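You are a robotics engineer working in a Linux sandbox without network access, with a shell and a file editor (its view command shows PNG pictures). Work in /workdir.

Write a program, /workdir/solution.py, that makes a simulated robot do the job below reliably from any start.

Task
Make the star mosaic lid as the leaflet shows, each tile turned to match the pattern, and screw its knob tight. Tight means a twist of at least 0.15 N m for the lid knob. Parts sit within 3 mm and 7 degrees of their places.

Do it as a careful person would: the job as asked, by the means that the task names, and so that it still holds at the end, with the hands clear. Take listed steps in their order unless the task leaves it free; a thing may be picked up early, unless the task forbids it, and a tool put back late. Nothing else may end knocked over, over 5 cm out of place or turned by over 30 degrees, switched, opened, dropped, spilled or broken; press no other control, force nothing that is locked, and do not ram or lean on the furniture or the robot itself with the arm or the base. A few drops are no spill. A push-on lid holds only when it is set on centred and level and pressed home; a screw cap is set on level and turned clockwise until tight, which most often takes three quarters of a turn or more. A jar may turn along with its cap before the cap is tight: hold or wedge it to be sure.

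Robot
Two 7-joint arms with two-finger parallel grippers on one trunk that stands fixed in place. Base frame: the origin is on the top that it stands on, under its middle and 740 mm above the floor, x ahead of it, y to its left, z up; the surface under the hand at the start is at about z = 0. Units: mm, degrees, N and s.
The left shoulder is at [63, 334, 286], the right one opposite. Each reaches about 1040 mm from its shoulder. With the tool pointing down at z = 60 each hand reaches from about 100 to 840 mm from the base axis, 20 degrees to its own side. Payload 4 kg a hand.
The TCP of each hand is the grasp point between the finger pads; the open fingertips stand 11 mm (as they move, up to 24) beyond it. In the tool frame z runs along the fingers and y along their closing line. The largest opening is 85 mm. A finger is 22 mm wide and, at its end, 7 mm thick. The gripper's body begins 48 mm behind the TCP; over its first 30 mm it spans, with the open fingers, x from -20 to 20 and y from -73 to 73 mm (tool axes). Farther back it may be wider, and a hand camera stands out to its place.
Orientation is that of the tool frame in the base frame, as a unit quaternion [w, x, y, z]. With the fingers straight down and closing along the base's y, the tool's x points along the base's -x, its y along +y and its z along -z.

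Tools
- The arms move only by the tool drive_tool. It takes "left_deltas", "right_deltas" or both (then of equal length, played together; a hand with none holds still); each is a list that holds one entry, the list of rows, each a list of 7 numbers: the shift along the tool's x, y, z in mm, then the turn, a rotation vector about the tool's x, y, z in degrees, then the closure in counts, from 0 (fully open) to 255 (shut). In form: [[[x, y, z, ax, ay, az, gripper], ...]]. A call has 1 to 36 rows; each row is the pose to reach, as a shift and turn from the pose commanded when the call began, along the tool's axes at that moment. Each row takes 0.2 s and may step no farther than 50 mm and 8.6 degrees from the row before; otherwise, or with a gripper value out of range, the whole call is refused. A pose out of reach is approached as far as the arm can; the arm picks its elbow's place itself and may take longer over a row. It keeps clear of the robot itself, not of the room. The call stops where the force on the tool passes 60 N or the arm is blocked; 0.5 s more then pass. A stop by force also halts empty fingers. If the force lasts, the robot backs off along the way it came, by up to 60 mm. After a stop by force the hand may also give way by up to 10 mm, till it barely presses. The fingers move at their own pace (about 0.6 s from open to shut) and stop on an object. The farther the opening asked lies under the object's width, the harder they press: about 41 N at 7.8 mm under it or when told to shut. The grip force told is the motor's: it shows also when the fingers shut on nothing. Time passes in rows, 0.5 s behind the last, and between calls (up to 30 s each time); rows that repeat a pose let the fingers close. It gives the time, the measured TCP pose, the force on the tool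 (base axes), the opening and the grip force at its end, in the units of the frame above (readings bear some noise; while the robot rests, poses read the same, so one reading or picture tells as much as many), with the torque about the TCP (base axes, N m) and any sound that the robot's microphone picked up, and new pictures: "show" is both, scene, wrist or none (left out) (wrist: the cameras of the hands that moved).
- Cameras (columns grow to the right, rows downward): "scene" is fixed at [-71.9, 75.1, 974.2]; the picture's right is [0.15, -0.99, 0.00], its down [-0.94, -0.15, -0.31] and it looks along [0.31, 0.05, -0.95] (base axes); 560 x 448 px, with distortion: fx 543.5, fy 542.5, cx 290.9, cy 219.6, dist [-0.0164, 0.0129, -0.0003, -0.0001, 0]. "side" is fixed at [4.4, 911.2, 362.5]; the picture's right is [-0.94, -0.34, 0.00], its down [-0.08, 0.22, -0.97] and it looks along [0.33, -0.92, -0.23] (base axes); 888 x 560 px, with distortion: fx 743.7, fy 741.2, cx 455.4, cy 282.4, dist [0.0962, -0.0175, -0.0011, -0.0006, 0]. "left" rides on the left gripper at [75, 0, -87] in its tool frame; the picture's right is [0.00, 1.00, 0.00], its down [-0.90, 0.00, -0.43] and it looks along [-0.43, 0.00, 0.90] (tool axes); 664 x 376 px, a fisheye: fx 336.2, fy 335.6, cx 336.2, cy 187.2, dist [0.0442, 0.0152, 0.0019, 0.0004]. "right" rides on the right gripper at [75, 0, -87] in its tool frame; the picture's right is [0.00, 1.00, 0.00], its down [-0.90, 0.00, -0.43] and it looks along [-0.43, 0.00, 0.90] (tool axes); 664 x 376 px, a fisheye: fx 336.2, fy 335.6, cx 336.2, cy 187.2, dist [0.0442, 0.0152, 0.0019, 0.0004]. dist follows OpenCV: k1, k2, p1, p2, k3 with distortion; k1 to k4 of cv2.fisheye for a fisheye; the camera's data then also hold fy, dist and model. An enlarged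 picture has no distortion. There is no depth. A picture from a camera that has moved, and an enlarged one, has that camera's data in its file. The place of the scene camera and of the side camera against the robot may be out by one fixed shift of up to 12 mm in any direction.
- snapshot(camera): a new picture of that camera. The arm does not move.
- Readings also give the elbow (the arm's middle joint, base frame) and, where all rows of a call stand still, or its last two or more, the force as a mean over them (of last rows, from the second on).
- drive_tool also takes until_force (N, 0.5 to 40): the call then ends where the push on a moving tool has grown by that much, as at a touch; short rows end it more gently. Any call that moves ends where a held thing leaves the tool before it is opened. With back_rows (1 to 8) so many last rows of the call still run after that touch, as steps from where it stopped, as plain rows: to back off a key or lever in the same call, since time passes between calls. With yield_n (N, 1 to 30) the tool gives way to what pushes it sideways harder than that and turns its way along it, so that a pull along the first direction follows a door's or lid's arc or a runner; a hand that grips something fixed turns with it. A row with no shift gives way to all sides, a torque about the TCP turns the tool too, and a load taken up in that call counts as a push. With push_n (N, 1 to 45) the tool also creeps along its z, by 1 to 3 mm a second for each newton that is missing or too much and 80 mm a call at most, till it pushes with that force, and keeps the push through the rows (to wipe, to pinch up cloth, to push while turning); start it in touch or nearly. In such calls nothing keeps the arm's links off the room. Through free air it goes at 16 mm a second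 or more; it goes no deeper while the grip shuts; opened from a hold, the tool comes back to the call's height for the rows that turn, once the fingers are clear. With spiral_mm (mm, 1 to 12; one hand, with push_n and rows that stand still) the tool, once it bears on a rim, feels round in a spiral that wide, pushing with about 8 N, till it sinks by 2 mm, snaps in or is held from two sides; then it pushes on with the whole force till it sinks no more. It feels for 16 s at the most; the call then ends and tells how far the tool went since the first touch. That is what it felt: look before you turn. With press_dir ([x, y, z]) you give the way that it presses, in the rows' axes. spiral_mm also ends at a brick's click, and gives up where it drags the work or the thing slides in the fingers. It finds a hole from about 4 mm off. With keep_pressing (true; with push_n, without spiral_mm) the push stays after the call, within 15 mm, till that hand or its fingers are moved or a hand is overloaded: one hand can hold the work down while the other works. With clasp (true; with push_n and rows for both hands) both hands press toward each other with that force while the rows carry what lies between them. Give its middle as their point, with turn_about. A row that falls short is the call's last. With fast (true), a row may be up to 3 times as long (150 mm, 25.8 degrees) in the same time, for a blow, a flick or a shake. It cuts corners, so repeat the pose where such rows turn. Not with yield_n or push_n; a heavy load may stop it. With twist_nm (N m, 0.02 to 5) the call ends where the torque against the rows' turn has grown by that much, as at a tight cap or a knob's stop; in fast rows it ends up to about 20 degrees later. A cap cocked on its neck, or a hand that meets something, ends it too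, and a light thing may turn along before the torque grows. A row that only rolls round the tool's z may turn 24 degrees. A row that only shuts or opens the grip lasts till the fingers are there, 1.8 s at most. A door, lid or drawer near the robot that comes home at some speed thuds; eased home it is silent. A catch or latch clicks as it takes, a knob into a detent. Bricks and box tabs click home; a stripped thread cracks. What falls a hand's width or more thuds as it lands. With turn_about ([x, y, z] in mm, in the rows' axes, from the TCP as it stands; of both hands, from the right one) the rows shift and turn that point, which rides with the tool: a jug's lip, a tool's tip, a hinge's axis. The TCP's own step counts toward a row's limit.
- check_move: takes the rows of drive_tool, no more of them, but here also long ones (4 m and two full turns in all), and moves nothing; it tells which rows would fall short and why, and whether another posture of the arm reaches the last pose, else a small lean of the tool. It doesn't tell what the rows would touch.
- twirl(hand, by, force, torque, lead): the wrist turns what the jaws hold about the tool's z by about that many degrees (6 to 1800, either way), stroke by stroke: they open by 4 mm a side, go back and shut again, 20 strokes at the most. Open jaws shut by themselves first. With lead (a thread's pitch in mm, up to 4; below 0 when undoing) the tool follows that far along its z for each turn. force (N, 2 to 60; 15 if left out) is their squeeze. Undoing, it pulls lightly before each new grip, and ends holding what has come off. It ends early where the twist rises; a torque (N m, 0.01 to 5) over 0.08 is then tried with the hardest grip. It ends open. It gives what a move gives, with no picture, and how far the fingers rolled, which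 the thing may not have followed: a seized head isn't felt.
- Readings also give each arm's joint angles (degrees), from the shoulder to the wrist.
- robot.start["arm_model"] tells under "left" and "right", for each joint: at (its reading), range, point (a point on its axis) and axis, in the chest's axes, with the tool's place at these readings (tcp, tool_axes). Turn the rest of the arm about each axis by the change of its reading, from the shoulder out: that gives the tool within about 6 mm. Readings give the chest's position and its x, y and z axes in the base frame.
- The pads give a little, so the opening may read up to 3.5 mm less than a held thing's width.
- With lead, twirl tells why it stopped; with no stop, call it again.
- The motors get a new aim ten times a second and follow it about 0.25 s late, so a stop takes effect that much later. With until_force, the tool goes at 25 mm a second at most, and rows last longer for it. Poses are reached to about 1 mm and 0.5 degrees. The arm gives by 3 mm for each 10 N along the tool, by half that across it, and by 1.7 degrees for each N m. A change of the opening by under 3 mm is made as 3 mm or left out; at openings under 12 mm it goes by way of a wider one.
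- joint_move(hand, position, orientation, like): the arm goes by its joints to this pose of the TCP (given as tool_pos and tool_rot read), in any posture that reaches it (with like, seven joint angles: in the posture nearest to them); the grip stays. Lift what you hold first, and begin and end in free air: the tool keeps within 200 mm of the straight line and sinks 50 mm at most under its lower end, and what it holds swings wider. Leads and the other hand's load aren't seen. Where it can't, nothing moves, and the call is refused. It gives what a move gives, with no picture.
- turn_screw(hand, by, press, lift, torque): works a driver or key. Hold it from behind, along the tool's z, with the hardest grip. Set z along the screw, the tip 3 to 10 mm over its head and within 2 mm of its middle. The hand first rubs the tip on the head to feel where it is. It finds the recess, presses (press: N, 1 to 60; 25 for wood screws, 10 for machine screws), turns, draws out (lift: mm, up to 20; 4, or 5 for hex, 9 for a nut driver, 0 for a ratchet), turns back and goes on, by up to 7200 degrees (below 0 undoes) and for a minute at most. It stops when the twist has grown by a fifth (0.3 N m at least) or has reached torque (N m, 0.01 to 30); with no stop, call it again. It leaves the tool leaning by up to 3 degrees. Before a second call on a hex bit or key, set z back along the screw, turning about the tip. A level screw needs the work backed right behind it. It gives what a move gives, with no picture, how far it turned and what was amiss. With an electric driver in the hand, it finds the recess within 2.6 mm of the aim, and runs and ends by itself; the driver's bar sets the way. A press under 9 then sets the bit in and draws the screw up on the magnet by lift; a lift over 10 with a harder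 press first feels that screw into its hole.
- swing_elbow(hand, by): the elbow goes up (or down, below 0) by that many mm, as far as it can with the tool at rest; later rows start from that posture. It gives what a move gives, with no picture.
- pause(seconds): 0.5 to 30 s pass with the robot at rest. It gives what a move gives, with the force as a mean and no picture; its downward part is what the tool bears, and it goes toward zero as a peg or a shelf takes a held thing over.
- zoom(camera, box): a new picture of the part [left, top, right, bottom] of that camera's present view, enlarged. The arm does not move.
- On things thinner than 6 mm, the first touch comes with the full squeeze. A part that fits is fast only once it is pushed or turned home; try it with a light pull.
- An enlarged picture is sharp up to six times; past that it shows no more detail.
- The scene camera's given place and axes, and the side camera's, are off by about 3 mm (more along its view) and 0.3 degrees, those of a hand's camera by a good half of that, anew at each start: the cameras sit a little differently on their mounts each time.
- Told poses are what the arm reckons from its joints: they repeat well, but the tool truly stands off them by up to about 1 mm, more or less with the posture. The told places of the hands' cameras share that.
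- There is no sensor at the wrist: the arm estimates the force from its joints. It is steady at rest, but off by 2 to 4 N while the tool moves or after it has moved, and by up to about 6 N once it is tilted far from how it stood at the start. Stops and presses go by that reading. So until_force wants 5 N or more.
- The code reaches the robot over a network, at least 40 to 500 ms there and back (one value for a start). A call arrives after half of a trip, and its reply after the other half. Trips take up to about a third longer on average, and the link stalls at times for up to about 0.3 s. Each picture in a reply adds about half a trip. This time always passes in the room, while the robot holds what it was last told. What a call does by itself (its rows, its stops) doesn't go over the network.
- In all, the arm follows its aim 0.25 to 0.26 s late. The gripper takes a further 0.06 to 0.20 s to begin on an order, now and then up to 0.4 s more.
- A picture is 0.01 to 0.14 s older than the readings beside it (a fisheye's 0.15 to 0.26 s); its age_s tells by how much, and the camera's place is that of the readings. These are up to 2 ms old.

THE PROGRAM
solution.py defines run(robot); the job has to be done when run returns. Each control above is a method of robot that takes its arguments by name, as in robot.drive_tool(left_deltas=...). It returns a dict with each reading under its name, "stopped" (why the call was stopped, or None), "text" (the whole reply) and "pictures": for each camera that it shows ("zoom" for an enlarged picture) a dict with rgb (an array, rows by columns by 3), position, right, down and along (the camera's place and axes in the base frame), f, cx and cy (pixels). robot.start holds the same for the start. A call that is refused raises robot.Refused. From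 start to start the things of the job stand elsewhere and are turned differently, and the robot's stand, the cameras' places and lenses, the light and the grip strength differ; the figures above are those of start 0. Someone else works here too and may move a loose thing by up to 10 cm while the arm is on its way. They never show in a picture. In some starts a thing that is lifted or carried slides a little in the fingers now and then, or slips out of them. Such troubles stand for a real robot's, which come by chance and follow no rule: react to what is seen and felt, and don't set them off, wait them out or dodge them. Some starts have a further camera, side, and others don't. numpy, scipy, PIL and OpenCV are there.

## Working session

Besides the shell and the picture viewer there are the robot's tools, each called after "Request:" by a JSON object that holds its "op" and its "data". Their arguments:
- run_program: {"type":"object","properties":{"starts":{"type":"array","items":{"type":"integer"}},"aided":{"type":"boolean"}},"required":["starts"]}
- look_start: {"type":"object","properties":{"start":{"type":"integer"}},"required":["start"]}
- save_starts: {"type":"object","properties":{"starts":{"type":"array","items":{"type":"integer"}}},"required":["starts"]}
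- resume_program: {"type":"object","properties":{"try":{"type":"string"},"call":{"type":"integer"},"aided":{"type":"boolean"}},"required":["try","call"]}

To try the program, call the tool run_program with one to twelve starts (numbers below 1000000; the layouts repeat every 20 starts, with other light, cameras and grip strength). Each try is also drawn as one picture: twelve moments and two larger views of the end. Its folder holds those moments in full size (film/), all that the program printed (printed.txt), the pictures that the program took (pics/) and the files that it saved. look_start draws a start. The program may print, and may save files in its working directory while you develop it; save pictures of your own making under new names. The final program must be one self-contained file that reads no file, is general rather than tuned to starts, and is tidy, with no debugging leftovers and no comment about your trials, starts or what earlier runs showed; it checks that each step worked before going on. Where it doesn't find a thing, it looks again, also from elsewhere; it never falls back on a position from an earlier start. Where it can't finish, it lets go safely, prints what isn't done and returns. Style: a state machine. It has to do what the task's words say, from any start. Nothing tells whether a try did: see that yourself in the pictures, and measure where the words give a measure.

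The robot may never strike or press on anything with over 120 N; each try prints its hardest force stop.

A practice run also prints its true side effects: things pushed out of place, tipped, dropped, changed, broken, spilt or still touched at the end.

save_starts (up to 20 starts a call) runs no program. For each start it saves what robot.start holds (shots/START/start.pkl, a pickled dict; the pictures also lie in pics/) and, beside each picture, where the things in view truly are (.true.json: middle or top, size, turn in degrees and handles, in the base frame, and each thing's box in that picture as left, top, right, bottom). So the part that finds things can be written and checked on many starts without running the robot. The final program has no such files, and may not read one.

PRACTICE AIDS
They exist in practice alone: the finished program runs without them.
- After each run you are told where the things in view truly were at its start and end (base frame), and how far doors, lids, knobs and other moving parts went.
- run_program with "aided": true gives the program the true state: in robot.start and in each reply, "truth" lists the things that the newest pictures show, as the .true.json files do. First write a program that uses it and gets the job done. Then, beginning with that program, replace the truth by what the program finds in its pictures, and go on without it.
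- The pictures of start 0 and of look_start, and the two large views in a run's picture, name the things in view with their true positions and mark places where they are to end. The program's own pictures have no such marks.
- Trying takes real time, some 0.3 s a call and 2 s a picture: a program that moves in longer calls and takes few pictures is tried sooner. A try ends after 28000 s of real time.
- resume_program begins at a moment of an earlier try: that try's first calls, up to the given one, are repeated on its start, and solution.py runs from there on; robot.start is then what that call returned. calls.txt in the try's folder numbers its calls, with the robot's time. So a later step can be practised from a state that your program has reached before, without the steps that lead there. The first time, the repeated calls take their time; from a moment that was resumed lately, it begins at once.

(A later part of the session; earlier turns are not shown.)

```bash
cd /workdir && cat src/a_geometry.py src/b_parts.py; cat build.sh dev/wrap.py dev/exp.py dev/resume.py
```

```text
"""Builds the star mosaic lid in the leaflet's order and screws its knob tight.

Poses are 4 x 4 matrices, lengths mm, angles degrees. The lid's frame has its
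origin at the foot of the stud, x away from the robot, y to the left and z up.
A part's frame has its origin in the middle of its underside.
"""
from collections import Counter
from contextlib import suppress
from dataclasses import dataclass
from itertools import product

import cv2
import numpy as np
from numpy.linalg import inv, norm
from scipy.optimize import least_squares
from scipy.spatial.transform import Rotation


# ---------------------------------------------------------------- geometry

def frame(position=(0, 0, 0), axes=None):
    pose = np.eye(4)
    pose[:3, 3] = position
    if axes is not None:
        pose[:3, :3] = axes
    return pose


def twist(v):
    """The pose of a shift v[:3] and a rotation vector v[3:]."""
    return frame(v[:3], Rotation.from_rotvec(v[3:], degrees=True).as_matrix())


def untwist(pose):
    return np.r_[pose[:3, 3], Rotation.from_matrix(pose[:3, :3]).as_rotvec(degrees=True)]


def level(x, y, z, yaw=0.0):
    return twist((x, y, z, 0, 0, yaw))


def upright(x, y, z, yaw=0.0):
    """A tool pose with the fingers down; at yaw 0 the camera is on the robot's side."""
    return level(x, y, z, yaw) @ np.diag([-1.0, 1.0, -1.0, 1.0])


def shifted(pose, by):
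    return frame(by) @ pose


def carry(pose, points):
    return np.asarray(points, float) @ pose[:3, :3].T + pose[:3, 3]


def yaw_of(pose):
    return np.degrees(np.arctan2(-pose[0, 1], pose[1, 1]))


def tilt_of(pose):
    return np.degrees(np.arccos(np.clip(pose[2, 2], -1, 1)))


def wrap(angle, period=360.0):
    return (angle + period / 2) % period - period / 2


def circle(centre, radius, count, first=0.0, last=360.0):
    """Points on a level arc, and the tangents there."""
    a = np.radians(first + (np.arange(count) + 0.5) * (last - first) / count)
    out = np.c_[np.cos(a), np.sin(a), np.zeros(count)]
    return np.asarray(centre, float) + radius * out, np.cross((0, 0, 1), out)


def segment(start, end, step):
    """Points on a straight edge, and the tangents there."""
    start, along = np.asarray(start, float), np.subtract(end, start)
    count = int(norm(along) / step)
    share = (np.arange(count)[:, None] + 0.5) / count
    return start + share * along, np.tile(along / norm(along), (count, 1))


def sides(hx, hy, z):
    corners = [(hx, -hy, z), (hx, hy, z), (-hx, hy, z), (-hx, -hy, z)]
    return list(zip(corners, corners[1:] + corners[:1]))


def rectangle(hx, hy, z, step):
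    return join(segment(a, b, step) for a, b in sides(hx, hy, z))


def join(curves):
    return tuple(np.concatenate(column) for column in zip(*curves))


def block_skin(low, high, step=1.0):
    """Points on the faces of a block, and the normals there."""
    ticks = [np.linspace(a, b, 2 * max(round((b - a) / step), 1) + 1)[1::2] for a, b in zip(low, high)]
    faces = []
    for axis in range(3):
        for sign, corner in ((-1, low), (1, high)):
            points = np.stack(np.meshgrid(*ticks[:axis], corner[axis], *ticks[axis + 1:]), -1).reshape(-1, 3)
            faces.append((points, np.tile(sign * np.eye(3)[axis], (len(points), 1))))
    return join(faces)


def drilled(skin, holes, radius=3.4):
    solid = norm(skin[0][:, None, :2] - np.array(holes)[:, :2], axis=2).min(1) > radius
    return skin[0][solid], skin[1][solid]


def turned_skin(profile):
    """The skin of a turned body, whose profile of radii and heights runs upward."""
    rings = []
    for (r0, z0), (r1, z1) in zip(profile, profile[1:]):
        for (r, _, z), (dr, _, dz) in zip(*segment((r0, 0, z0), (r1, 0, z1), 1.0)):
            out = circle((0, 0, 0), 1, int(2 * np.pi * r))[0]
            rings.append((r * out + (0, 0, z), dz * out - (0, 0, dr)))
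    return join(rings)


@dataclass
class Box:
    pose: np.ndarray
    low: tuple
    high: tuple

    def corners(self):
        grid = np.meshgrid(*zip(self.low, self.high))
        return carry(self.pose, np.stack(grid, -1).reshape(-1, 3))

    def hides(self, eye, points):
        """Which of the points lie behind the box, seen from the eye."""
        start = carry(inv(self.pose), eye)
        ray = carry(inv(self.pose), points) - start + 1e-9
        a, b = (self.low - start) / ray, (self.high - start) / ray
        enter, leave = np.minimum(a, b).max(1), np.maximum(a, b).min(1)
        return (enter < leave) & (enter < 1)

    def distance(self, points):
        local = carry(inv(self.pose), points)
        return norm(np.maximum(0, np.maximum(self.low - local, local - self.high)), axis=-1)


# ---------------------------------------------------------------- the kit

MAT, GREEN, RED, YELLOW, BLUE, WOOD, GREY, PLAIN = range(8)

MAT_LOW, MAT_HIGH = (-100, -302, -500), (190, 308, 500)     # the room over the mat, in the lid's frame
BLANK_THICKNESS = 12.0
LID_Z_GUESS = 39.0
STUD_HEIGHT = 33.0
PEG_LENGTH = 8.0
TILE_PITCH = 30.3
BAR_OUT, BAR_ALONG, PEG_OUT = 52.6, 7.12, 32.0
HOLES = np.array([carry(level(0, 0, 0, yaw), (BAR_OUT, BAR_ALONG + side * PEG_OUT, 0))
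                  for yaw in (0, 90, 180, 270) for side in (1, -1)])


def head_outlines(centres, radius, half_height, eye):
    """The upper outlines of egg-shaped match heads, seen from the eye."""
    size = np.array([radius, radius, half_height])
    sight = (eye - centres) / size
    across = np.cross(sight, (1e-4, 0, 1))
    up = np.cross(across, sight)
    across, up = (v[:, None] / norm(v, axis=1)[:, None, None] for v in (across, up))
    a = np.radians(np.arange(18, 180, 36))[:, None]
    points = centres[:, None] + size * (across * np.cos(a) + up * np.sin(a))
    tangents = size * (up * np.cos(a) - across * np.sin(a))
    tangents /= norm(tangents, axis=2, keepdims=True)
    return points.reshape(-1, 3), tangents.reshape(-1, 3)


def foot_outlines(hx, hy, eye):
    """The lower edges of those faces of a block that look at the eye."""
    facing = (eye[0] - hx, eye[1] - hy, -eye[0] - hx, -eye[1] - hy)
    return [segment(a, b, 1.0) for (a, b), lead in zip(sides(hx, hy, 0), facing) if lead > 12]


def patch(points, colour, weight):
    """Rows of x, y, z, colour and weight: where a thing shows which colour."""
    count = len(points)
    return np.c_[points, np.broadcast_to(colour, count), np.full(count, weight / count)]


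class Body:
    """A thing as points on its skin, one to the square mm, with their normals and colours."""

    def __init__(self, skin, paint=lambda x, y, z: WOOD):
        order = np.random.default_rng(0).permutation(len(skin[0]))
        self.skin, self.normals = skin[0][order], skin[1][order]
        self.paint = np.array([paint(*point) for point in self.skin])


class Kind(Body):
    """A kind of part: its size, its outline from a point of view, and its colours from above."""
    name = ""
    half = (0.0, 0.0)
    height = 0.0
    symmetry = 360      # the turn after which it looks the same; 0 if round
    hangs = 0.0         # how far pegs stand out below its underside
    rest = 0.0          # its underside's height over the mat as it is laid out
    proof = 0.3         # the score from which a hunt for it counts as a find

    @property
    def width(self):
        return 2 * self.half[1]

    @property
    def own_colours(self):
        return self.colours[~np.isin(self.colours[:, 3], (PLAIN, MAT))]

    def middle(self, pose):
        return carry(pose, (0, 0, self.height / 2))

    def box(self, pose, margin=0.0):
        hx, hy = self.half
        return Box(pose, (-hx - margin, -hy - margin, 0.3),
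                   (hx + margin, hy + margin, self.height + margin))


class Tile(Kind):
    half, height = (15.0, 15.0), 14.0

    def __init__(self, name, symmetry, colour_at):
        super().__init__(block_skin((-15, -15, 0), (15, 15, 14)),
                         lambda x, y, z: colour_at(round(x * 0.29), round(y * 0.29)) if z > 10 else WOOD)
        self.name, self.symmetry = name, symmetry
        cells = [(i, j) for i in range(-4, 5) for j in range(-4, 5) if colour_at(i, j) != WOOD]
        self.heads = np.array([(i * 30 / 9, j * 30 / 9, 11.6) for i, j in cells])
        self.colours = np.r_[patch(self.heads + (0, 0, 1), [colour_at(*c) for c in cells], 0.75),
                             patch(rectangle(17.5, 17.5, 13, 3)[0], PLAIN, 0.25)]

    def outline(self, eye):
        return join([head_outlines(self.heads, 1.62, 2.0, eye)] + foot_outlines(14.95, 14.95, eye))


class Bar(Kind):
    name, half, height, symmetry = "frame bar", (52.5, 7.0), 24.0, 180
    hangs, rest, proof = PEG_LENGTH, 9.0, 0.22

    def __init__(self):
        pegs = [block_skin((x - 3, -3, -PEG_LENGTH), (x + 3, 3, 0)) for x in (-PEG_OUT, PEG_OUT)]
        super().__init__(join([block_skin((-52.5, -7, 0), (52.5, 7, 24)), *pegs]),
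                         lambda x, y, z: RED if z > 20 and (abs(x) > 50 or abs(y) > 4) else WOOD)
        self.heads = np.array([((i - 16.5) * 3.088, y, 21.3) for i in range(34) for y in (-5.95, 5.95)]
                              + [(x, y, 21.3) for x in (-51.4, 51.4) for y in (-3, 0, 3)])
        self.colours = np.r_[patch(self.heads + (0, 0, 1), RED, 0.5),
                             patch(rectangle(47, 2, 22.5, 3)[0], WOOD, 0.3),
                             patch(rectangle(55.5, 10.5, 22.5, 3)[0], PLAIN, 0.2)]

    def outline(self, eye):
        return join([head_outlines(self.heads, 1.48, 2.0, eye)] + foot_outlines(52.4, 6.95, eye))


class Round(Kind):
    """A turned part; its rims are given as radius, height, and first and last
    angle of their visible arcs, counted from the side of the eye."""
    symmetry, proof = 0, 0.4

    def __init__(self, name, profile, colour, rims, colours):
        super().__init__(turned_skin(profile), lambda x, y, z: colour)
        radius, self.height = np.max(profile, 0).astype(float)
        self.name, self.half = name, (radius, radius)
        self.rims, self.colours = rims, np.concatenate(colours)

    def outline(self, eye):
        bearing = np.degrees(np.arctan2(eye[1], eye[0]))
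        return join(circle((0, 0, z), r, int(r * (b - a) / 35), bearing + a, bearing + b)
                    for r, z, a, b in self.rims)


def ring(radius, z):
    return circle((0, 0, z), radius, 24)[0]


BAR = Bar()
CENTRE = Tile("centre tile", 90, lambda i, j: WOOD if max(abs(i), abs(j)) <= 1 else BLUE)
POINT = Tile("point tile", 360, lambda i, j: RED if 2 * abs(j) <= 4 - i else GREEN)
CORNER = Tile("corner tile", 360, lambda i, j: YELLOW if i + j <= 0 else GREEN)
COLLAR = Round("collar", [(3, 0), (9, 0), (9, 10), (3, 10)], WOOD,
               [(8.93, 1, -70, 70), (8.93, 9, 110, 250), (3.45, 10, 0, 360), (8.0, 10, -70, 70)],
               [patch(ring(6.5, 7), WOOD, 0.5), patch(ring(13.5, 5), MAT, 0.5)])
KNOB = Round("knob", [(2, 0), (13, 0), (13, 12), (8, 16.5), (0, 18)], RED,
             [(13.04, 0.4, -65, 65), (13.04, 12.0, 0, 360)],
             [patch(np.r_[ring(5, 7), ring(11.5, 7)], RED, 0.65), patch(ring(17.5, 7), PLAIN, 0.35)])
KINDS = (BAR, CENTRE, POINT, CORNER, COLLAR, KNOB)

RACK = Body(drilled(block_skin((-48, -9, -BAR.rest), (48, 9, 0)), [(-PEG_OUT, 0), (PEG_OUT, 0)]))
NESTED_BLANK = Body(drilled(join([block_skin((-60, -60, -BLANK_THICKNESS), (60, 60, 0)),
                                  block_skin((-72.4, -36, -BLANK_THICKNESS), (72.4, 36, -4)),
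                                  block_skin((-36, -72.4, -BLANK_THICKNESS), (36, 72.4, -4)),
                                  block_skin((-2, -2, 0), (2, 2, STUD_HEIGHT))]), HOLES))
BLANK_CHROMA = (0.22, -0.46)
BLANK_COLOURS = np.r_[
    patch(np.concatenate([rectangle(r, r, 0, 6)[0] for r in (57, 46, 35, 24, 13)]), WOOD, 0.5),
    patch(np.concatenate([carry(level(0, 0, 0, yaw), [(x, y, 0) for x in (64, 70) for y in (-56, -50, 50, 56)]
                                + [(77, y, 0) for y in range(-30, 31, 10)])
                          for yaw in (0, 90, 180, 270)]), MAT, 0.5)]


def blank_outline(eye):
    return join([circle(hole, 3.2, 20) for hole in HOLES]
                + [rectangle(60, 60, 0, 3), circle((0, 0, STUD_HEIGHT), 1.97, 20)])


#!/bin/bash
cd /workdir
cat src/[a-z]_*.py > dev/clean.py
if [ "$1" = clean ]; then cp dev/clean.py solution.py; else cat dev/clean.py dev/wrap.py > solution.py; fi
python3 -m pyflakes dev/clean.py 2>/dev/null; python3 -c "import ast;ast.parse(open('solution.py').read())"; wc -l dev/clean.py


# ================= development wrapper =================
import pickle as _pk, time as _time, traceback as _tb
np.set_printoptions(precision=2, suppress=True, linewidth=200)
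class _Spy:
    def __init__(s, robot):
        s._r = robot; s.start = robot.start; s.Refused = robot.Refused; s.n = 0; s.pic = 0; s.rec = []
        s.rec.append(('start', {}, s._strip(robot.start)))
    def _strip(s, o):
        d = dict(o); d['pictures'] = {}
        for k, p in (o.get('pictures') or {}).items():
            q = dict(p); q['rgb'] = cv2.imencode('.png', np.ascontiguousarray(p['rgb'][:, :, ::-1]), [cv2.IMWRITE_PNG_COMPRESSION, 1])[1]; d['pictures'][k] = q
        return d
    def __getattr__(s, name):
        f = getattr(s._r, name)
        def call(**kw):
            try: o = f(**kw)
            except s.Refused as e:
                _log(f'  REFUSED {name} {e}'); raise
            s.n += 1
            s.rec.append((name, kw, s._strip(o)))
            side = 'left' if 'left_deltas' in kw or kw.get('hand') == 'left' else 'right'
            if name == 'drive_tool':
                rows = kw[side + '_deltas'][0]
                opts = {k: v for k, v in kw.items() if 'deltas' not in k}
                _log(f"  #{s.n} t={o['clock']} {side[0]} n={len(rows)} d={np.round(rows[-1], 1).tolist()} {opts or ''} -> p={o[side + '_tool_pos']} F={o[side + '_wrist_force']} w={o[side + '_gripper_width']} j={np.round(o[side + '_joint angles']).astype(int).tolist()}" + (f" STOP {o['stopped']}" if o['stopped'] else '') + (f" SOUND {o['sound']}" if o.get('sound') else ''))
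                if 'spiral_mm' in kw: _log('  TEXT ' + ' | '.join(l for l in o['text'].split('\n') if not l.startswith(('left_', 'right_', 'chest', 'clock', 'truth')))[:600])
            elif name == 'joint_move': _log(f"  #{s.n} t={o['clock']} {side[0]} JOINT -> p={o[side + '_tool_pos']} j={np.round(o[side + '_joint angles']).astype(int).tolist()} like={np.round(kw.get('like', 0)).astype(int).tolist()} {o['stopped'] or ''}")
            elif name in ('zoom', 'snapshot'): _log(f'  #{s.n} {name} {kw.get("camera")}')
            elif name != 'pause': _log(f"  #{s.n} {name} {kw} -> " + ' | '.join(l for l in o['text'].split('\n') if not l.startswith(('left' if side == 'right' else 'right', 'chest'))))
            extra = {k for k in set(o) - _KEYS - set(s.start) if not any(w in k for w in ('allow', 'mean force', 'times;', 'stopped in'))}
            if extra: _log(f'  KEYS { {k: o[k] for k in extra} }')
            return o
        return call
_KEYS = {'truth', 'taken'}
_lines = []
def _log(t): _lines.append(t)
_job = [None]
def _rel(pose):
    j = _job[0]
    return untwist(inv(j.hand.lid) @ pose) if j is not None and j.hand.lid is not None else untwist(pose)
_fit_part = fit_part
def fit_part(view, kind, guesses, *a, **k):
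    r = _fit_part(view, kind, guesses, *a, **k)
    _log(f'  fit {kind.name} n={len(guesses)} lid:{_rel(r[0])} vs guess:{untwist(inv(guesses[len(guesses) // 2]) @ r[0])} e={r[1]:.2f} c={r[2]:.2f}')
    return r
_search = search
def search(view, colours, *a, **k):
    r = _search(view, colours, *a, **k)
    name = [q.name for q in KINDS if q.colours is colours]
    if r: _log(f'  search {name} ' + ' '.join(f'{m:.2f}@{_rel(p)[[0, 1, 5]].round().astype(int).tolist()}' for m, p in r[:6]))
    return r
_snaps = []
_RESUME = None
def _snap(s):
    return _pk.loads(_pk.dumps(dict(hands={h.side: dict(lid=h.lid, mount=h.mount, cast=h.cast, closure=h.closure, holds=h.holds, hold=h.hold) for h in (s.left, s.right)}, side=s.hand.side, k=len(s.done),
        lies={q.name: q.lies for q in s.done}, done=[q.name for q in s.done], todo=[q.name for q in s.todo], tries=dict(s.tries),
        sightings={q.name: list(v) for q, v in s.sightings.items()}, attrs={a: v for a, v in vars(s).items() if a not in ('robot', 'left', 'right', 'hand', 'todo', 'done', 'sightings', 'tries') and isinstance(v, (np.ndarray, float, int, bool, type(None), dict, list, str))})))
def _restore(s, st):
    for h in (s.left, s.right): vars(h).update(st['hands'][h.side])
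    s.hand = getattr(s, st['side'])
    if 'done' in st:
        by = {q.name: q for q in s.todo}
        s.done, s.todo = [by[n] for n in st['done']], [by[n] for n in st['todo']]
        s.tries.update(st['tries'])
        for n, p in st.get('lies', {}).items(): by[n].lies = p
    else:
        s.done, s.todo = s.todo[:st['k']], s.todo[st['k']:]
        s.hand.hold = st['attrs'].pop('hold')
        s.racks = [s.hand.lid @ level(x, 205, -3, 90) for x in (-55, 3, 61, 119)]
    for q in KINDS: s.sightings[q] = st['sightings'][q.name]
    vars(s).update(st['attrs'])
def _trace(name):
    f = getattr(Job, name)
    def g(self, *a, **k):
        if not a and not k: _snaps.append((self.robot.n, name, _snap(self)))
        _log(f'{name.upper()} {self.todo[0].name if self.todo else ""}')
        try: return f(self, *a, **k)
        except BaseException as e:
            _log(f'  RAISED {type(e).__name__} {e}'); raise
    g.__name__ = name
    setattr(Job, name, g)
for _n in 'find_blank survey seek grasp recover bring insert check screw tighten finish nudge drag_free locate back_off screw_again rescue set_down hand_over'.split():
    if hasattr(Job, _n): _trace(_n)
_tr = Job.trace
def _trace2(self, view, slot):
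    _tr(self, view, slot); _log(f'  trace {slot.name} {(slot.lies - slot.pose)[:2, 3]}')
Job.trace = _trace2
_cal = Job.calibrate
def _calibrate(self, hand, lid):
    r = _cal(self, hand, lid)
    _log(f'  calibrated {hand.side} {r}' + (f' lid={untwist(hand.lid)} E={untwist(hand.mount)} cast={hand.cast}' if r else ''))
    return r
Job.calibrate = _calibrate
_fo = fit_outline
def fit_outline(view, outline, guess, *a, **k):
    r = _fo(view, outline, guess, *a, **k)
    if getattr(outline, '__name__', '') == 'lid_outline': _log(f'  lid moved {untwist(inv(guess[0]) @ r[0][0])} e={r[0][1]:.2f}')
    return r
_best = Hunt.best
def _best2(h, centre, half):
    t = _time.time(); r = _best(h, centre, half)
    _log(f'  hunt {h.kind.name} about {np.round(centre)} mid={h.kind.middle(r[0])} x={r[0][:3, 0]} up={r[0][:3, 2]} score={r[1]:.2f} ({_time.time() - t:.1f}s)')
    _hunts.append((_job[0].robot.n, h.kind.name, r[0], r[1]))
    return r
Hunt.best = _best2
_hunts = []
_plan = plan_rescue
def plan_rescue(kind, part, scene):
    t = _time.time(); r = _plan(kind, part, scene)
    _log(f'  rescue options {len(r)} ({_time.time() - t:.1f}s)' + ''.join(f'\n    opt p={p[:3, 3]} z={p[:3, 2]} y={p[:3, 1]} w={w} o={o} hold={untwist(inv(p) @ part)}' for p, w, o in r[:2]))
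    return r
_looks = []
_look = Hand.look
def _look2(h, *a, **k):
    v = _look(h, *a, **k); j = _job[0]
    _looks.append(dict(n=j.robot.n, state=_snaps[-1][1].upper() if _snaps else '', side=h.side, pose=h.pose, width=h.width, lid=h.lid, cam=h.pose @ h.mount, cast=h.cast, k=len(j.done), hold=h.hold, part=j.part, spot=j.spot))
    return v
Hand.look = _look2
def run(robot, save=True):
    spy = _Spy(robot); t = _time.time()
    try:
        if _RESUME:
            for side in ('left', 'right'): spy.start.setdefault('pictures', {}).setdefault(side, dict(position=[0, 0, 0], right=[1, 0, 0], down=[0, 1, 0], along=[0, 0, 1]))
        j = _job[0] = Job(spy)
        if _RESUME:
            spy.n = _RESUME[0]; spy.rec += [('skip', {}, {'pictures': {}})] * spy.n
            _restore(j, _RESUME[2]); j.find_blank = getattr(j, _RESUME[1])
        j.run()
    except Exception:
        _log(_tb.format_exc()); print(_tb.format_exc()[-600:])
    finally:
        if save:
            open('log.txt', 'w').write('\n'.join(_lines) + '\n')
            _pk.dump(spy.rec, open('rec.pkl', 'wb')); _pk.dump(_snaps, open('snaps.pkl', 'wb')); _pk.dump(_looks, open('looks.pkl', 'wb')); _pk.dump(_hunts, open('hunts.pkl', 'wb'))
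        print('calls', spy.n, 'real', round(_time.time() - t), {k: v for k, v in _job[0].tries.items() if v > 1})
"""usage: exp.py RUN CALL 'code' -- resume with extra module-level code"""
import sys,subprocess
subprocess.run(['python3','/workdir/dev/resume.py',*sys.argv[1:3]])
open('/workdir/solution.py','a').write('''
def _path(name, path):
    global make_plan
    old = make_plan
    def make_plan():
        plan = old()
        for s in plan:
            if s.name.startswith(name): s.path = path
        return plan
def _stop_at(name):
    old = Job.seek
    def seek(self):
        if self.slot.name.startswith(name): raise GiveUp('experiment over')
        return old(self)
    Job.seek = seek
'''+sys.argv[3]+'\n')
"""usage: resume.py RUN CALL -- finds the last state boundary at or before CALL and appends the job's state to solution.py"""
import sys,glob,pickle,base64,zlib,subprocess
sys.path.insert(0,'/workdir/dev')
from rec import load
run,call=sys.argv[1],int(sys.argv[2]); d=glob.glob(f'/workdir/runs/{run}*')[0]
try: snaps=pickle.load(open(d+'/snaps.pkl','rb'))
except FileNotFoundError:
    from replay import *
    m=module(d+'/solution.py'); rb=Fake(load(d)); job=m.Job(rb); m._job[0]=job; snaps=[]
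    def hook(name):
        f=getattr(m.Job,name)
        def g(s,*a,**k):
            snaps.append((rb.n,name,dict(hands={h.side:dict(lid=h.lid,mount=h.mount,cast=h.cast,closure=h.closure,holds=h.holds) for h in (s.left,s.right)},side=s.hand.side,k=len(s.done),
              sightings={q.name:list(v) for q,v in s.sightings.items()},attrs=dict(part=s.part,hold=s.hold))))
            if rb.n>call: raise Done('ok')
            return f(s,*a,**k)
        setattr(m.Job,name,g)
    for n in 'survey seek grasp bring insert release check screw'.split(): hook(n)
    try: job.run()
    except Done as e: pass
n,name,st=[s for s in snaps if s[0]<=call][-1]
if len(sys.argv)>3: name=sys.argv[3]
import numpy as np
if len(sys.argv)>4: exec(sys.argv[4])
subprocess.run('/workdir/build.sh')
open('/workdir/solution.py','a').write(f"\n_RESUME = _pk.loads(__import__('base64').b64decode({base64.b64encode(pickle.dumps((n,name,st)))!r}))\n")
print('resume at call',n,name,st['k'])
```

```bash
cd /workdir && sed -n 265,345p src/e_job.py
```

```text
            self.racks = list(self.sightings[BAR])
        kind = self.slot.kind
        if self.sightings[kind] and attempt % 3:
            return self.seek
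        scene, hunts = self.scene(but=kind), []
        for y in (-200, 0, 200):
            centre = carry(self.hand.lid, (30, y, 0))[:2]
            near = sorted(views, key=lambda view: norm(view.eye[:2] - centre))[:4]
            hunts.append(Hunt(kind, scene, near).best(centre, (150, 120)))
        pose, score = max(hunts, key=lambda hunt: hunt[1])
        self.spot = kind.middle(pose)
        self.forget(self.spot)
        return self.locate if score > kind.proof else self.survey

    def forget(self, point):
        kind = self.slot.kind
        self.sightings[kind] = [pose for pose in self.sightings[kind] if kind.box(pose).distance(point) > 8]

    def choose_grip(self, part, scene=None):
        """The tool's pose on an upright part that suits both its places, or
        None if the scene leaves no room for the fingers."""
        hand, slot, kind = self.hand, self.slot, self.slot.kind
        reach = kind.height - slot.depth + tip_length(kind.width)
        gripper = gripper_skin(kind.width, kind.width + 16)
        options = []
        for yaw, turn in product(slot.yaws, range(0, 360, kind.symmetry or 15)):
            grip = upright(0, 0, reach, yaw - yaw_of(slot.pose))
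            turned = part @ level(0, 0, 0, turn)
            pick = turned @ grip
            at_pick = hand.posture(pick)[6]
            swing, at_lid = hand.turn_between(pick, at_pick, hand.lid @ slot.pose @ grip)
            camera = carry(pick, (100, 0, 0))
            cost = (10 * max(abs(at_pick), abs(at_lid), 110) + abs(swing)
                    + 50 * max(abs(carry(inv(hand.lid), camera)[0]) - 185, 0)
                    + 100 * (hand.crowding(pick) + max(130 - norm(camera - self.other.pose[:3, 3]), 0)))
            if scene is None or scene.clearance(carry(pick, gripper), 1).min() > 0.5:
                options.append((cost, pick, turned))
        return min(options, key=lambda option: option[0])[1:] if options else None

    def seek(self):
        """Takes a close look where a part of the next kind was seen."""
        kind = self.slot.kind
        if not self.sightings[kind]:
            return self.survey
        self.count("seeking", 25)
        sighting = self.sightings[kind].pop(0)
        hand = self.hand if self.other.holds else self.use(self.hand_for(sighting[:3, 3]))
        pick, _ = self.choose_grip(sighting)
        above = frame(sighting[:3, 3] + (0, 0, LOOK_HEIGHT + BLANK_THICKNESS), pick[:3, :3])
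        hand.fly(above, 300) if self.other.holds else hand.go(above)
        hand.open_to(kind.width + 16)
        view = hand.look()
        finds = search(view, kind.colours, kind.symmetry, sighting[2, 3], sighting[:2, 3], (45, 45), 0.42)
        finds = [pose for _, pose in finds if not self.is_on_lid(pose)]
        for pose in sorted(finds, key=lambda pose: norm(pose[:3, 3] - sighting[:3, 3]))[:2]:
            pose, edges, colours = polish(view, kind, pose)
            if edges > 0.55 and colours > 0.75 and abs(pose[2, 3] - sighting[2, 3]) < 3:
                self.part = level(*pose[:2, 3], sighting[2, 3], yaw_of(pose))
                self.forget(kind.middle(self.part))
                if norm(pose[:2, 3] - hand.pose[:2, 3]) < 12:
                    return self.grasp
                self.sightings[kind].insert(0, self.part)
                return self.seek
        return self.hand_over if self.other.holds else self.survey

    def grasp(self):
        """Takes an upright part, from the mat, its rack or the other hand."""
        hand, kind = self.hand, self.slot.kind
        self.count("grasping", 8)
        grip = self.choose_grip(self.part, self.scene())
        if grip is None:
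            return self.rescue
        top = hand.pose[2, 3]
        if not hand.take(*grip, kind.width, self.slot.depth + 30):
            hand.open_to(kind.width + 16)
            hand.rise(top)
            return self.hand_over if self.other.holds else self.survey
        if self.other.holds:
            self.other.note(self.robot.pause(seconds=0.5))
            self.other.let_go(18, back=60)
            self.other.park(260)
```

```bash
cd /workdir && cat src/c_vision.py src/c_vision2.py; ls runs | tail -20; tail -60 solution.py | cut -c1-220
```

```text
# ---------------------------------------------------------------- vision

# log(red / green) and log(blue / green) of the colours MAT to GREY
CHROMA = np.array([(-0.75, -0.30), (-1.20, -0.90), (1.30, -0.25), (0.15, -1.25),
                   (-0.85, 0.90), (0.30, -0.45), (0.0, 0.0)], np.float32)
NUDGES = [twist(0.1 * way) for way in np.eye(6)]


def camera_pose(picture):
    axes = np.column_stack([picture[key] for key in ("right", "down", "along")])
    return frame(picture["position"], Rotation.from_matrix(axes).as_matrix())


def chroma(rgb):
    logs = np.log(rgb + 6.0)
    return logs[..., (0, 2)] - logs[..., 1:2]


class View:
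    """A picture, its camera's pose and colour cast, and the boxes that block its sight."""

    def __init__(self, picture, pose, cast=(0.0, 0.0), blocks=()):
        self.picture, self.cast, self.blocks = picture, np.float32(cast), list(blocks)
        self.rgb = picture["rgb"].astype(np.float32)
        self.pose, self.eye = pose, pose[:3, 3]
        self._shares = None

    def project(self, points):
        return project(self.picture, self.pose, points)

    def shows(self, pixels, margin=2):
        size = np.array(self.rgb.shape[1::-1])
        return ((pixels > margin) & (pixels < size - 1 - margin)).all(-1)

    def sees(self, points, blocks=()):
        seen = self.shows(self.project(points))
        for box in [*self.blocks, *blocks]:
            seen &= ~box.hides(self.eye, points)
        return seen

    def shares(self):
        """For each pixel, how far it is of each colour, MAT to PLAIN."""
        if self._shares is None:
            tint = chroma(cv2.GaussianBlur(self.rgb, (0, 0), 1.2)) - self.cast
            cost = np.stack([((tint - centre) ** 2).sum(-1) for centre in CHROMA], -1)
            odds = np.exp((cost.min(-1, keepdims=True) - cost) / 0.12)
            odds /= odds.sum(-1, keepdims=True)
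            self._shares = np.dstack([odds, odds[..., (MAT, WOOD, GREY)].sum(-1)])
        return self._shares


def project(lens, pose, points):
    local = carry(inv(pose), points)
    flat = local[..., :2] / np.maximum(local[..., 2:], 1e-3)
    r = norm(flat, axis=-1, keepdims=True) + 1e-9
    if lens.get("model") == "fisheye":
        angle = np.arctan(r)
        flat = flat * angle / r * np.polyval([*lens["dist"][::-1], 1], angle ** 2)
    elif lens.get("model") == "radial":
        flat = flat * np.polyval([lens["dist"][1], lens["dist"][0], 1], np.minimum(r, 1.2) ** 2)
    return flat * (lens["f"], lens.get("fy", lens["f"])) + (lens["cx"], lens["cy"])


def sample(image, pixels):
    """The image's values at a two-dimensional array of pixel positions."""
    return cv2.remap(image, pixels.astype(np.float32), None, cv2.INTER_LINEAR,
                     borderMode=cv2.BORDER_REPLICATE)


def find_edges(view, points, tangents, reach):
    """Seeks the nearest clear edge across each outline point: gives the points'
    pixels, their normals, the edges' offsets along these, and their clarity."""
    pixels = view.project(points)
    along = view.project(points + 0.2 * tangents) - pixels
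    along /= norm(along, axis=1, keepdims=True) + 1e-9
    normals = np.c_[along[:, 1], -along[:, 0]]
    steps = np.arange(-reach - 2, reach + 3)
    line = pixels[:, None] + steps[:, None] * normals[:, None]
    profile = sum(sample(view.rgb, line + k * along[:, None]) for k in (-1.5, 0, 1.5)) / 3
    slope = norm(profile[:, 2:] - profile[:, :-2], axis=2)
    light = norm(profile[:, 2:] + profile[:, :-2], axis=2) / 2 + 25
    peak = (slope[:, 1:-1] >= slope[:, 2:]) & (slope[:, 1:-1] > slope[:, :-2])
    merit = np.minimum(slope / light, 0.6)[:, 1:-1] * peak * np.exp(-(steps[2:-2] / reach) ** 2)
    row, best = np.arange(len(points)), merit.argmax(1)
    a, b, c = (slope[row, best + k] for k in range(3))
    offsets = steps[best + 2] + np.clip((a - c) / 2 / np.minimum(a - 2 * b + c, -1e-6), -0.5, 0.5)
    return pixels, normals, offsets, np.clip((merit[row, best] - 0.03) / 0.12, 0, 1)


def fit_edges(view, points, tangents, guess, spread, reach):
    """Moves an outline onto the picture's edges, which lie within reach (mm) of
    it; spread tells how far each of the pose's six values may be off.
    Gives the pose and the share of the outline that found its edge."""
    scale = view.picture["f"] / carry(inv(view.pose), guess[:3, 3])[2]
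    stiffness = 1 / np.square(spread)
    pose = guess
    for span in np.geomspace(max(reach * scale, 3), 2, 6).round().astype(int):
        pixels, normals, offsets, clarity = find_edges(
            view, carry(pose, points), tangents @ pose[:3, :3].T, span)
        slopes = np.stack([((view.project(carry(pose @ nudge, points)) - pixels) * normals).sum(1)
                           for nudge in NUDGES], 1) / 0.1
        gone, step = untwist(inv(guess) @ pose), np.zeros(6)
        for _ in range(4):
            weight = clarity / (1 + ((offsets - slopes @ step) / (0.25 * span)) ** 2)
            step = np.linalg.solve(slopes.T @ (slopes * weight[:, None]) + np.diag(stiffness),
                                   slopes.T @ (weight * offsets) - stiffness * gone)
        pose = pose @ twist(step)
    return pose, float(np.mean(clarity * (abs(offsets - slopes @ step) < max(1.0, 0.09 * scale))))


def fit_outline(view, outline, guesses, spread, reach=1.2, blocks=()):
    """Fits what the middle guess shows of an outline, from each of the guesses."""
    middle = guesses[len(guesses) // 2]
    points, tangents = outline(carry(inv(middle), view.eye))
    seen = view.sees(carry(middle, points), blocks)
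    if seen.sum() < 30:
        return [(middle, 0.0)]
    return [fit_edges(view, points[seen], tangents[seen], guess, spread, reach) for guess in guesses]


def colour_match(view, colours, about, poses, blocks=()):
    """How well the picture's colours fit a thing at each of the poses about a
    guess, 0 to 1. Grey, as of a highlight or a deep shadow, fits any colour."""
    colours = colours[view.sees(carry(about, colours[:, :3]), blocks)]
    if len(colours) < 8:
        return np.zeros(len(poses))
    pixels = view.project(np.stack([carry(pose, colours[:, :3]) for pose in poses]))
    pixels = np.clip(pixels.round().astype(int), 0, np.array(view.rgb.shape[1::-1]) - 1)
    found = sum(view.shares()[pixels[..., 1], pixels[..., 0], c] for c in (colours[:, 3].astype(int), GREY))
    return np.minimum(found, 1) @ colours[:, 4] / colours[:, 4].sum()


def search(view, colours, symmetry, z, centre, half, least, step=1.0):
    """Finds a thing that stands at the height z within half (x, y) of the centre
    by its colours. Gives (match, pose) of each find, the best first."""
    radius = int(norm(colours[:, :2], axis=1).max() / step) + 2
    xs, ys = (c + step * np.arange(-int(h / step) - radius, int(h / step) + radius + 1)
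              for c, h in zip(centre, half))
    top = z + np.average(colours[:, 2], weights=colours[:, 4])
    grid = np.dstack([*np.meshgrid(xs, ys, indexing="ij"), np.full((len(xs), len(ys)), top)])
    pixels = view.project(grid)
    seen = view.sees(grid.reshape(-1, 3)).reshape(grid.shape[:2]).astype(np.float32)
    used = np.unique(colours[:, 3].astype(int))
    maps = {c: cv2.GaussianBlur(sample(view.shares()[..., c], pixels) * seen, (0, 0), 0.7) for c in used}
    turns = np.arange(0, symmetry or 1, np.degrees(3.0 / radius))
    matches = []
    for yaw in turns:
        cells = (carry(level(0, 0, 0, yaw), colours[:, :3])[:, :2] / step).round().astype(int) + radius
        kernel = np.zeros((PLAIN + 1, 2 * radius + 1, 2 * radius + 1), np.float32)
        np.add.at(kernel, (colours[:, 3].astype(int), *cells.T), colours[:, 4])
        parts = [(cv2.matchTemplate(maps[c], kernel[c], cv2.TM_CCORR), kernel[c].sum()) for c in used]
        matches.append(np.prod([np.maximum(found / weight, 0.01) ** weight for found, weight in parts], 0))
    best, which = np.max(matches, 0), np.argmax(matches, 0)
    peaks = (best >= least) & (best >= cv2.dilate(best, np.ones((int(24 / step) | 1,) * 2)))
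    finds = [(float(best[i, j]), level(xs[i + radius], ys[j + radius], z, turns[which[i, j]]))
             for i, j in zip(*np.nonzero(peaks))]
    return sorted(finds, key=lambda find: -find[0])


def fit_part(view, kind, guesses, spread, blocks=(), favour=lambda pose: 0):
    """Fits a part from each guess. Gives the best pose, and how well its outline
    and its colours fit the picture."""
    spread = np.array(spread, float)
    if not kind.symmetry:
        spread[5] = 0.01
    poses, edges = zip(*fit_outline(view, kind.outline, guesses, spread, blocks=blocks))
    colours = colour_match(view, kind.own_colours, guesses[len(guesses) // 2], poses, blocks)
    return max(zip(poses, edges, colours), key=lambda fit: favour(fit[0]) + fit[1] + fit[2])


def around(pose, xs=(0,), ys=(0,), zs=(0,), yaws=(0,)):
    return [pose @ level(x, y, z, yaw) for x in xs for y in ys for z in zs for yaw in yaws]


def polish(view, kind, pose):
    """Sharpens a find of search: first by its colours, then by its outline."""
    span = np.arange(-2, 2.1, 0.5)
    turns = np.arange(-3, 3.1) * 35 / kind.half[0] ** 1.15 if kind.symmetry else (0,)
    poses = around(pose, span, span, yaws=turns)
    match = colour_match(view, kind.colours, pose, poses)
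    best = np.argsort(match)[-12:]
    pose = pose @ twist(np.mean([untwist(inv(pose) @ poses[i]) for i in best], 0))
    return fit_part(view, kind, around(pose, (-1, 0, 1), (-1, 0, 1)), (2, 2, 1, 0.1, 0.1, 3))


def fit_held(view, kind, tool, hold):
    """The pose of a held part, which may have slid or turned between the pads.
    The hold stands unless the picture clearly shows another."""
    held = tool @ hold
    middle = kind.middle(hold)
    sight = middle - carry(inv(tool), view.eye)
    along, across = sight / norm(sight), np.cross((0, 1, 0), sight) / norm(sight)
    guesses = [tool @ twist((*(middle + a * along + b * across), 0, pitch, 0)) @ shifted(hold, -middle)
               for a, b, pitch in product((-3, 0, 3), np.arange(-3, 4) * 1.6, (-6, 0, 6))]
    spread = (2, 1, 2, 0.01, 4, 1) if abs(hold[1, 1]) > 0.7 else (1, 2, 2, 4, 0.01, 1)
    if not kind.symmetry:
        spread = (2, 2, 2, 2, 2, 2)
    pose, edges, _ = fit_part(view, kind, guesses, spread)
    slide = untwist(inv(held) @ pose)
    return pose if edges > 0.45 and (norm(slide[:3]) > 1.5 or norm(slide[3:]) > 2.5) else held


# ---------------------------------------------------------------- fallen parts

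class Scene:
    """The things that are known to stand on the mat, given as (body, pose),
    and the leaflet, which leans back behind it."""
    ORIGIN, SIZE = np.array([-100, -700]), (900, 1400)

    def __init__(self, things, lid):
        self.mat = Box(lid, MAT_LOW, MAT_HIGH)
        self.points, self.paint = join((carry(pose, body.skin), body.paint) for body, pose in things)
        behind = np.maximum(self.ORIGIN[0] + np.arange(self.SIZE[0]) - lid[0, 3] - MAT_HIGH[0] - 15, 0)
        tops = np.repeat(np.float32(lid[2, 3] - BLANK_THICKNESS + 1.4 * behind[:, None]), self.SIZE[1], 1)
        np.maximum.at(tops, self.cells(self.points), self.points[:, 2])
        self.tops = {0: cv2.morphologyEx(tops, cv2.MORPH_CLOSE, np.ones((3, 3)))}

    def cells(self, points):
        cells = np.clip((points[..., :2] - self.ORIGIN).round().astype(int), 0, np.array(self.SIZE) - 1)
        return cells[..., 0], cells[..., 1]

    def clearance(self, points, margin=0):
        """How high the points are over the things, these made wider all round by the margin."""
        if margin not in self.tops:
            disc = cv2.getStructuringElement(cv2.MORPH_ELLIPSE, (2 * abs(margin) + 1,) * 2)
            self.tops[margin] = (cv2.dilate if margin > 0 else cv2.erode)(self.tops[0], disc)
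        return points[..., 2] - self.tops[margin][self.cells(points)]

    def expect(self, view):
        """For each pixel, how far off the known things are, and how much better than
        theirs each colour fits what it shows."""
        shape = view.rgb.shape[:2]
        pixels, distances = view.project(self.points), norm(self.points - view.eye, axis=1)
        order = np.argsort(-distances)
        order = order[view.shows(pixels[order])]
        depth, paint = np.full(shape, 1e4, np.float32), np.full(shape, MAT)
        spots = pixels[order, None].astype(int) + np.array([(0, 0), (0, 1), (1, 0), (1, 1)])
        depth[spots[..., 1], spots[..., 0]] = distances[order, None]
        paint[spots[..., 1], spots[..., 0]] = self.paint[order, None]
        allowed = cv2.dilate(np.uint8(paint[..., None] == np.arange(GREY)), np.ones((3, 3)))
        shares, doubt = view.shares()[..., :GREY], view.shares()[..., GREY, None] + 0.15
        known = (shares * allowed).sum(-1, keepdims=True)
        return cv2.dilate(depth, np.ones((3, 3))), np.log((shares + doubt) / (known + doubt))


class Hunt:
    """Seeks a part that may lie any way up, in several views of a known scene."""
    ROUNDS = ((240, 150, 5), (120, 200, 4), (60, 300, 3), (24, 500, 2), (8, 900, 1), (3, 2000, 0.5))

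    def __init__(self, kind, scene, views):
        self.kind, self.scene = kind, scene
        self.sights = [(view, *scene.expect(view)) for view in views]
        self.skin = kind.skin - (0, 0, kind.height / 2)
        self.random = np.random.default_rng(1)

    def gains(self, points, paint):
        """For each view: what colours at these points would explain, and the ways to the eye."""
        for view, depth, gain in self.sights:
            pixels = view.project(points)
            shown = view.shows(pixels)
            u, v = np.moveaxis((pixels * shown[..., None]).round().astype(int), -1, 0)
            sight = view.eye - points
            distance = norm(sight, axis=-1)
            yield gain[v, u, paint] * (shown & (distance < depth[v, u] + 3)), sight / distance[..., None]

    def place(self, middles, turns, count):
        return np.einsum("nij,pj->npi", turns.as_matrix(), self.skin[:count]) + middles[:, None]

    def score(self, middles, turns, count):
        """How much the part would explain in each of these poses; it must
        rest on the scene, and not in it."""
        points = self.place(middles, turns, count)
        normals = np.einsum("nij,pj->npi", turns.as_matrix(), self.kind.normals[:count])
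        explained = sum((gain * np.maximum((normals * sight).sum(-1), 0)).mean(1)
                        for gain, sight in self.gains(points, self.kind.paint[:count]))
        sunk = np.maximum(-1 - self.scene.clearance(points, -2), 0).mean(1)
        afloat = np.maximum(self.scene.clearance(points, 2).min(1) - 2, 0)
        return 4 * explained / len(self.sights) - 0.5 * sunk - 0.02 * afloat - self.scene.mat.distance(middles)

    def scatter(self, centre, half, count):
        """Random poses at rest, most of them where the views show something unknown."""
        spots = np.c_[centre + self.random.uniform(-1, 1, (20000, 2)) * half, np.zeros(20000)]
        spots[:, 2] = 10 - self.scene.clearance(spots, -2)
        news = np.mean([np.max([gain for gain, _ in self.gains(spots, colour)], 0, initial=0)
                        for colour in np.unique(self.kind.paint)], 0)
        odds = (news ** 3 + 1e-3) / (1 + self.scene.mat.distance(spots) ** 2)
        middles = spots[self.random.choice(len(spots), count, p=odds / odds.sum())]
        middles[:, :2] += self.random.normal(0, 4, (count, 2))
        faces = self.random.choice([0, 0, 0, 90, 270, 180], count)
        sides = self.random.choice([0, 180] if self.kind is BAR else [0, 90, 180, 270], count)
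        leans = self.random.normal(0, 1, (count, 3)) * self.random.choice([0, 18], (count, 1))
        turns = Rotation.from_rotvec(leans, degrees=True) * Rotation.from_euler(
            "zxz", np.c_[sides, faces, self.random.uniform(0, 360, count)], degrees=True)
        middles[:, 2] -= self.scene.clearance(self.place(middles, turns, 120), -2).min(1)
        return middles, turns

    def best(self, centre, half):
        """The part's likeliest pose within half (x, y) of the centre, and its score."""
        middles, turns = self.scatter(centre, half, 12000)
        scores = self.score(middles, turns, 120)
        for keep, count, reach in self.ROUNDS:
            top = np.argsort(-scores)[:keep]
            middles, turns = middles[top], turns[top]
            for _ in range(5):
                middles, turns, scores = self.climb(middles, turns, count, reach)
        top = scores.argmax()
        return frame(middles[top], turns[top].as_matrix()) @ level(0, 0, -self.kind.height / 2), scores[top]

    def climb(self, middles, turns, count, reach, brood=12):
        """Replaces each pose by the best of some near it, about reach (mm) off."""
        parents = np.repeat(np.arange(len(middles)), brood)
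        steps = self.random.normal(0, reach, (len(parents), 6)) * (self.random.random((len(parents), 6)) < 0.5)
        steps[::brood] = 0
        hx, hy = self.kind.half
        spins = steps[:, 3:] / (hy + 5, hx, hx)
        if isinstance(self.kind, Tile):
            spins[1::brood] = np.outer(self.random.integers(1, 4, len(middles)), (0, 0, np.pi / 2))
        middles, turns = middles[parents] + 0.7 * steps[:, :3], turns[parents] * Rotation.from_rotvec(spins)
        scores = self.score(middles, turns, count)
        best = scores.reshape(-1, brood).argmax(1) + np.arange(0, len(parents), brood)
        return middles[best], turns[best], scores[best]


032_start66
032_start67
032_start68
032_start69
032_start77
032_start79
033_start67
034_start180
034_start181
034_start182
034_start183
034_start70
034_start71
034_start72
034_start73
034_start74
034_start75
034_start76
034_start78
035_start4
def _best2(h, centre, half):
    t = _time.time(); r = _best(h, centre, half)
    _log(f'  hunt {h.kind.name} about {np.round(centre)} mid={h.kind.middle(r[0])} x={r[0][:3, 0]} up={r[0][:3, 2]} score={r[1]:.2f} ({_time.time() - t:.1f}s)')
    _hunts.append((_job[0].robot.n, h.kind.name, r[0], r[1]))
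    return r
Hunt.best = _best2
_hunts = []
_plan = plan_rescue
def plan_rescue(kind, part, scene):
    t = _time.time(); r = _plan(kind, part, scene)
    _log(f'  rescue options {len(r)} ({_time.time() - t:.1f}s)' + ''.join(f'\n    opt p={p[:3, 3]} z={p[:3, 2]} y={p[:3, 1]} w={w} o={o} hold={untwist(inv(p) @ part)}' for p, w, o in r[:2]))
    return r
_looks = []
_look = Hand.look
def _look2(h, *a, **k):
    v = _look(h, *a, **k); j = _job[0]
    _looks.append(dict(n=j.robot.n, state=_snaps[-1][1].upper() if _snaps else '', side=h.side, pose=h.pose, width=h.width, lid=h.lid, cam=h.pose @ h.mount, cast=h.cast, k=len(j.done), hold=h.hold, part=j.part, spot=j.sp
    return v
Hand.look = _look2
def run(robot, save=True):
    spy = _Spy(robot); t = _time.time()
    try:
        if _RESUME:
            for side in ('left', 'right'): spy.start.setdefault('pictures', {}).setdefault(side, dict(position=[0, 0, 0], right=[1, 0, 0], down=[0, 1, 0], along=[0, 0, 1]))
        j = _job[0] = Job(spy)
        if _RESUME:
            spy.n = _RESUME[0]; spy.rec += [('skip', {}, {'pictures': {}})] * spy.n
            _restore(j, _RESUME[2]); j.find_blank = getattr(j, _RESUME[1])
        j.run()
    except Exception:
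        _log(_tb.format_exc()); print(_tb.format_exc()[-600:])
    finally:
        if save:
            open('log.txt', 'w').write('\n'.join(_lines) + '\n')
            _pk.dump(spy.rec, open('rec.pkl', 'wb')); _pk.dump(_snaps, open('snaps.pkl', 'wb')); _pk.dump(_looks, open('looks.pkl', 'wb')); _pk.dump(_hunts, open('hunts.pkl', 'wb'))
        print('calls', spy.n, 'real', round(_time.time() - t), {k: v for k, v in _job[0].tries.items() if v > 1})
def _x(self):
    for h in (self.left,self.right):
        h.shift((330 - h.pose[0, 3], 0, 300 - h.pose[2, 3]), 45.0); h.park()
    for h in (self.left,self.right):
      for lid in ((272,-25),(272,125),(322,75)):
        for sg in (1,-1):
          for ox,turn in ((70,0),(100,30)):
            L=level(*lid,39)
            y, z = np.array([0, 0, sg]), np.array([0, -h.sign, 0])
            offer = L @ level(ox,115,115,h.sign*turn) @ frame((0,0,0), np.column_stack([np.cross(y, z), y, z]))
            x=offer[:3,0]; down=np.array([0,0,-1.0])
            over=frame(offer[:3,3]+(0,0,100),np.column_stack([x,np.cross(down,x),down]))
            n0=self.robot.n
            try:
                h.fly(over,250)
                j0=self.robot.rec[-1][2][h.side+'_joint angles']
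                s=h.drive(h.way_to(offer),20.0)
                o=self.robot.rec[-1][2]; w=h.way_to(offer)
                print(h.side[0],lid,sg,ox,turn,'x=%+d'%round(x[0]),np.round(j0).astype(int).tolist(),'->',np.round(o[h.side+'_joint angles']).astype(int).tolist(),'err %.0f %.0f'%(norm(w[:3]),norm(w[3:])),'elb',round(o[h
                h.drive(h.way_to(over),20.0)
            except Obstructed as e: print(h.side,lid,sg,ox,turn,e)
      h.park(260)
    return None
Job.find_blank=_x
```

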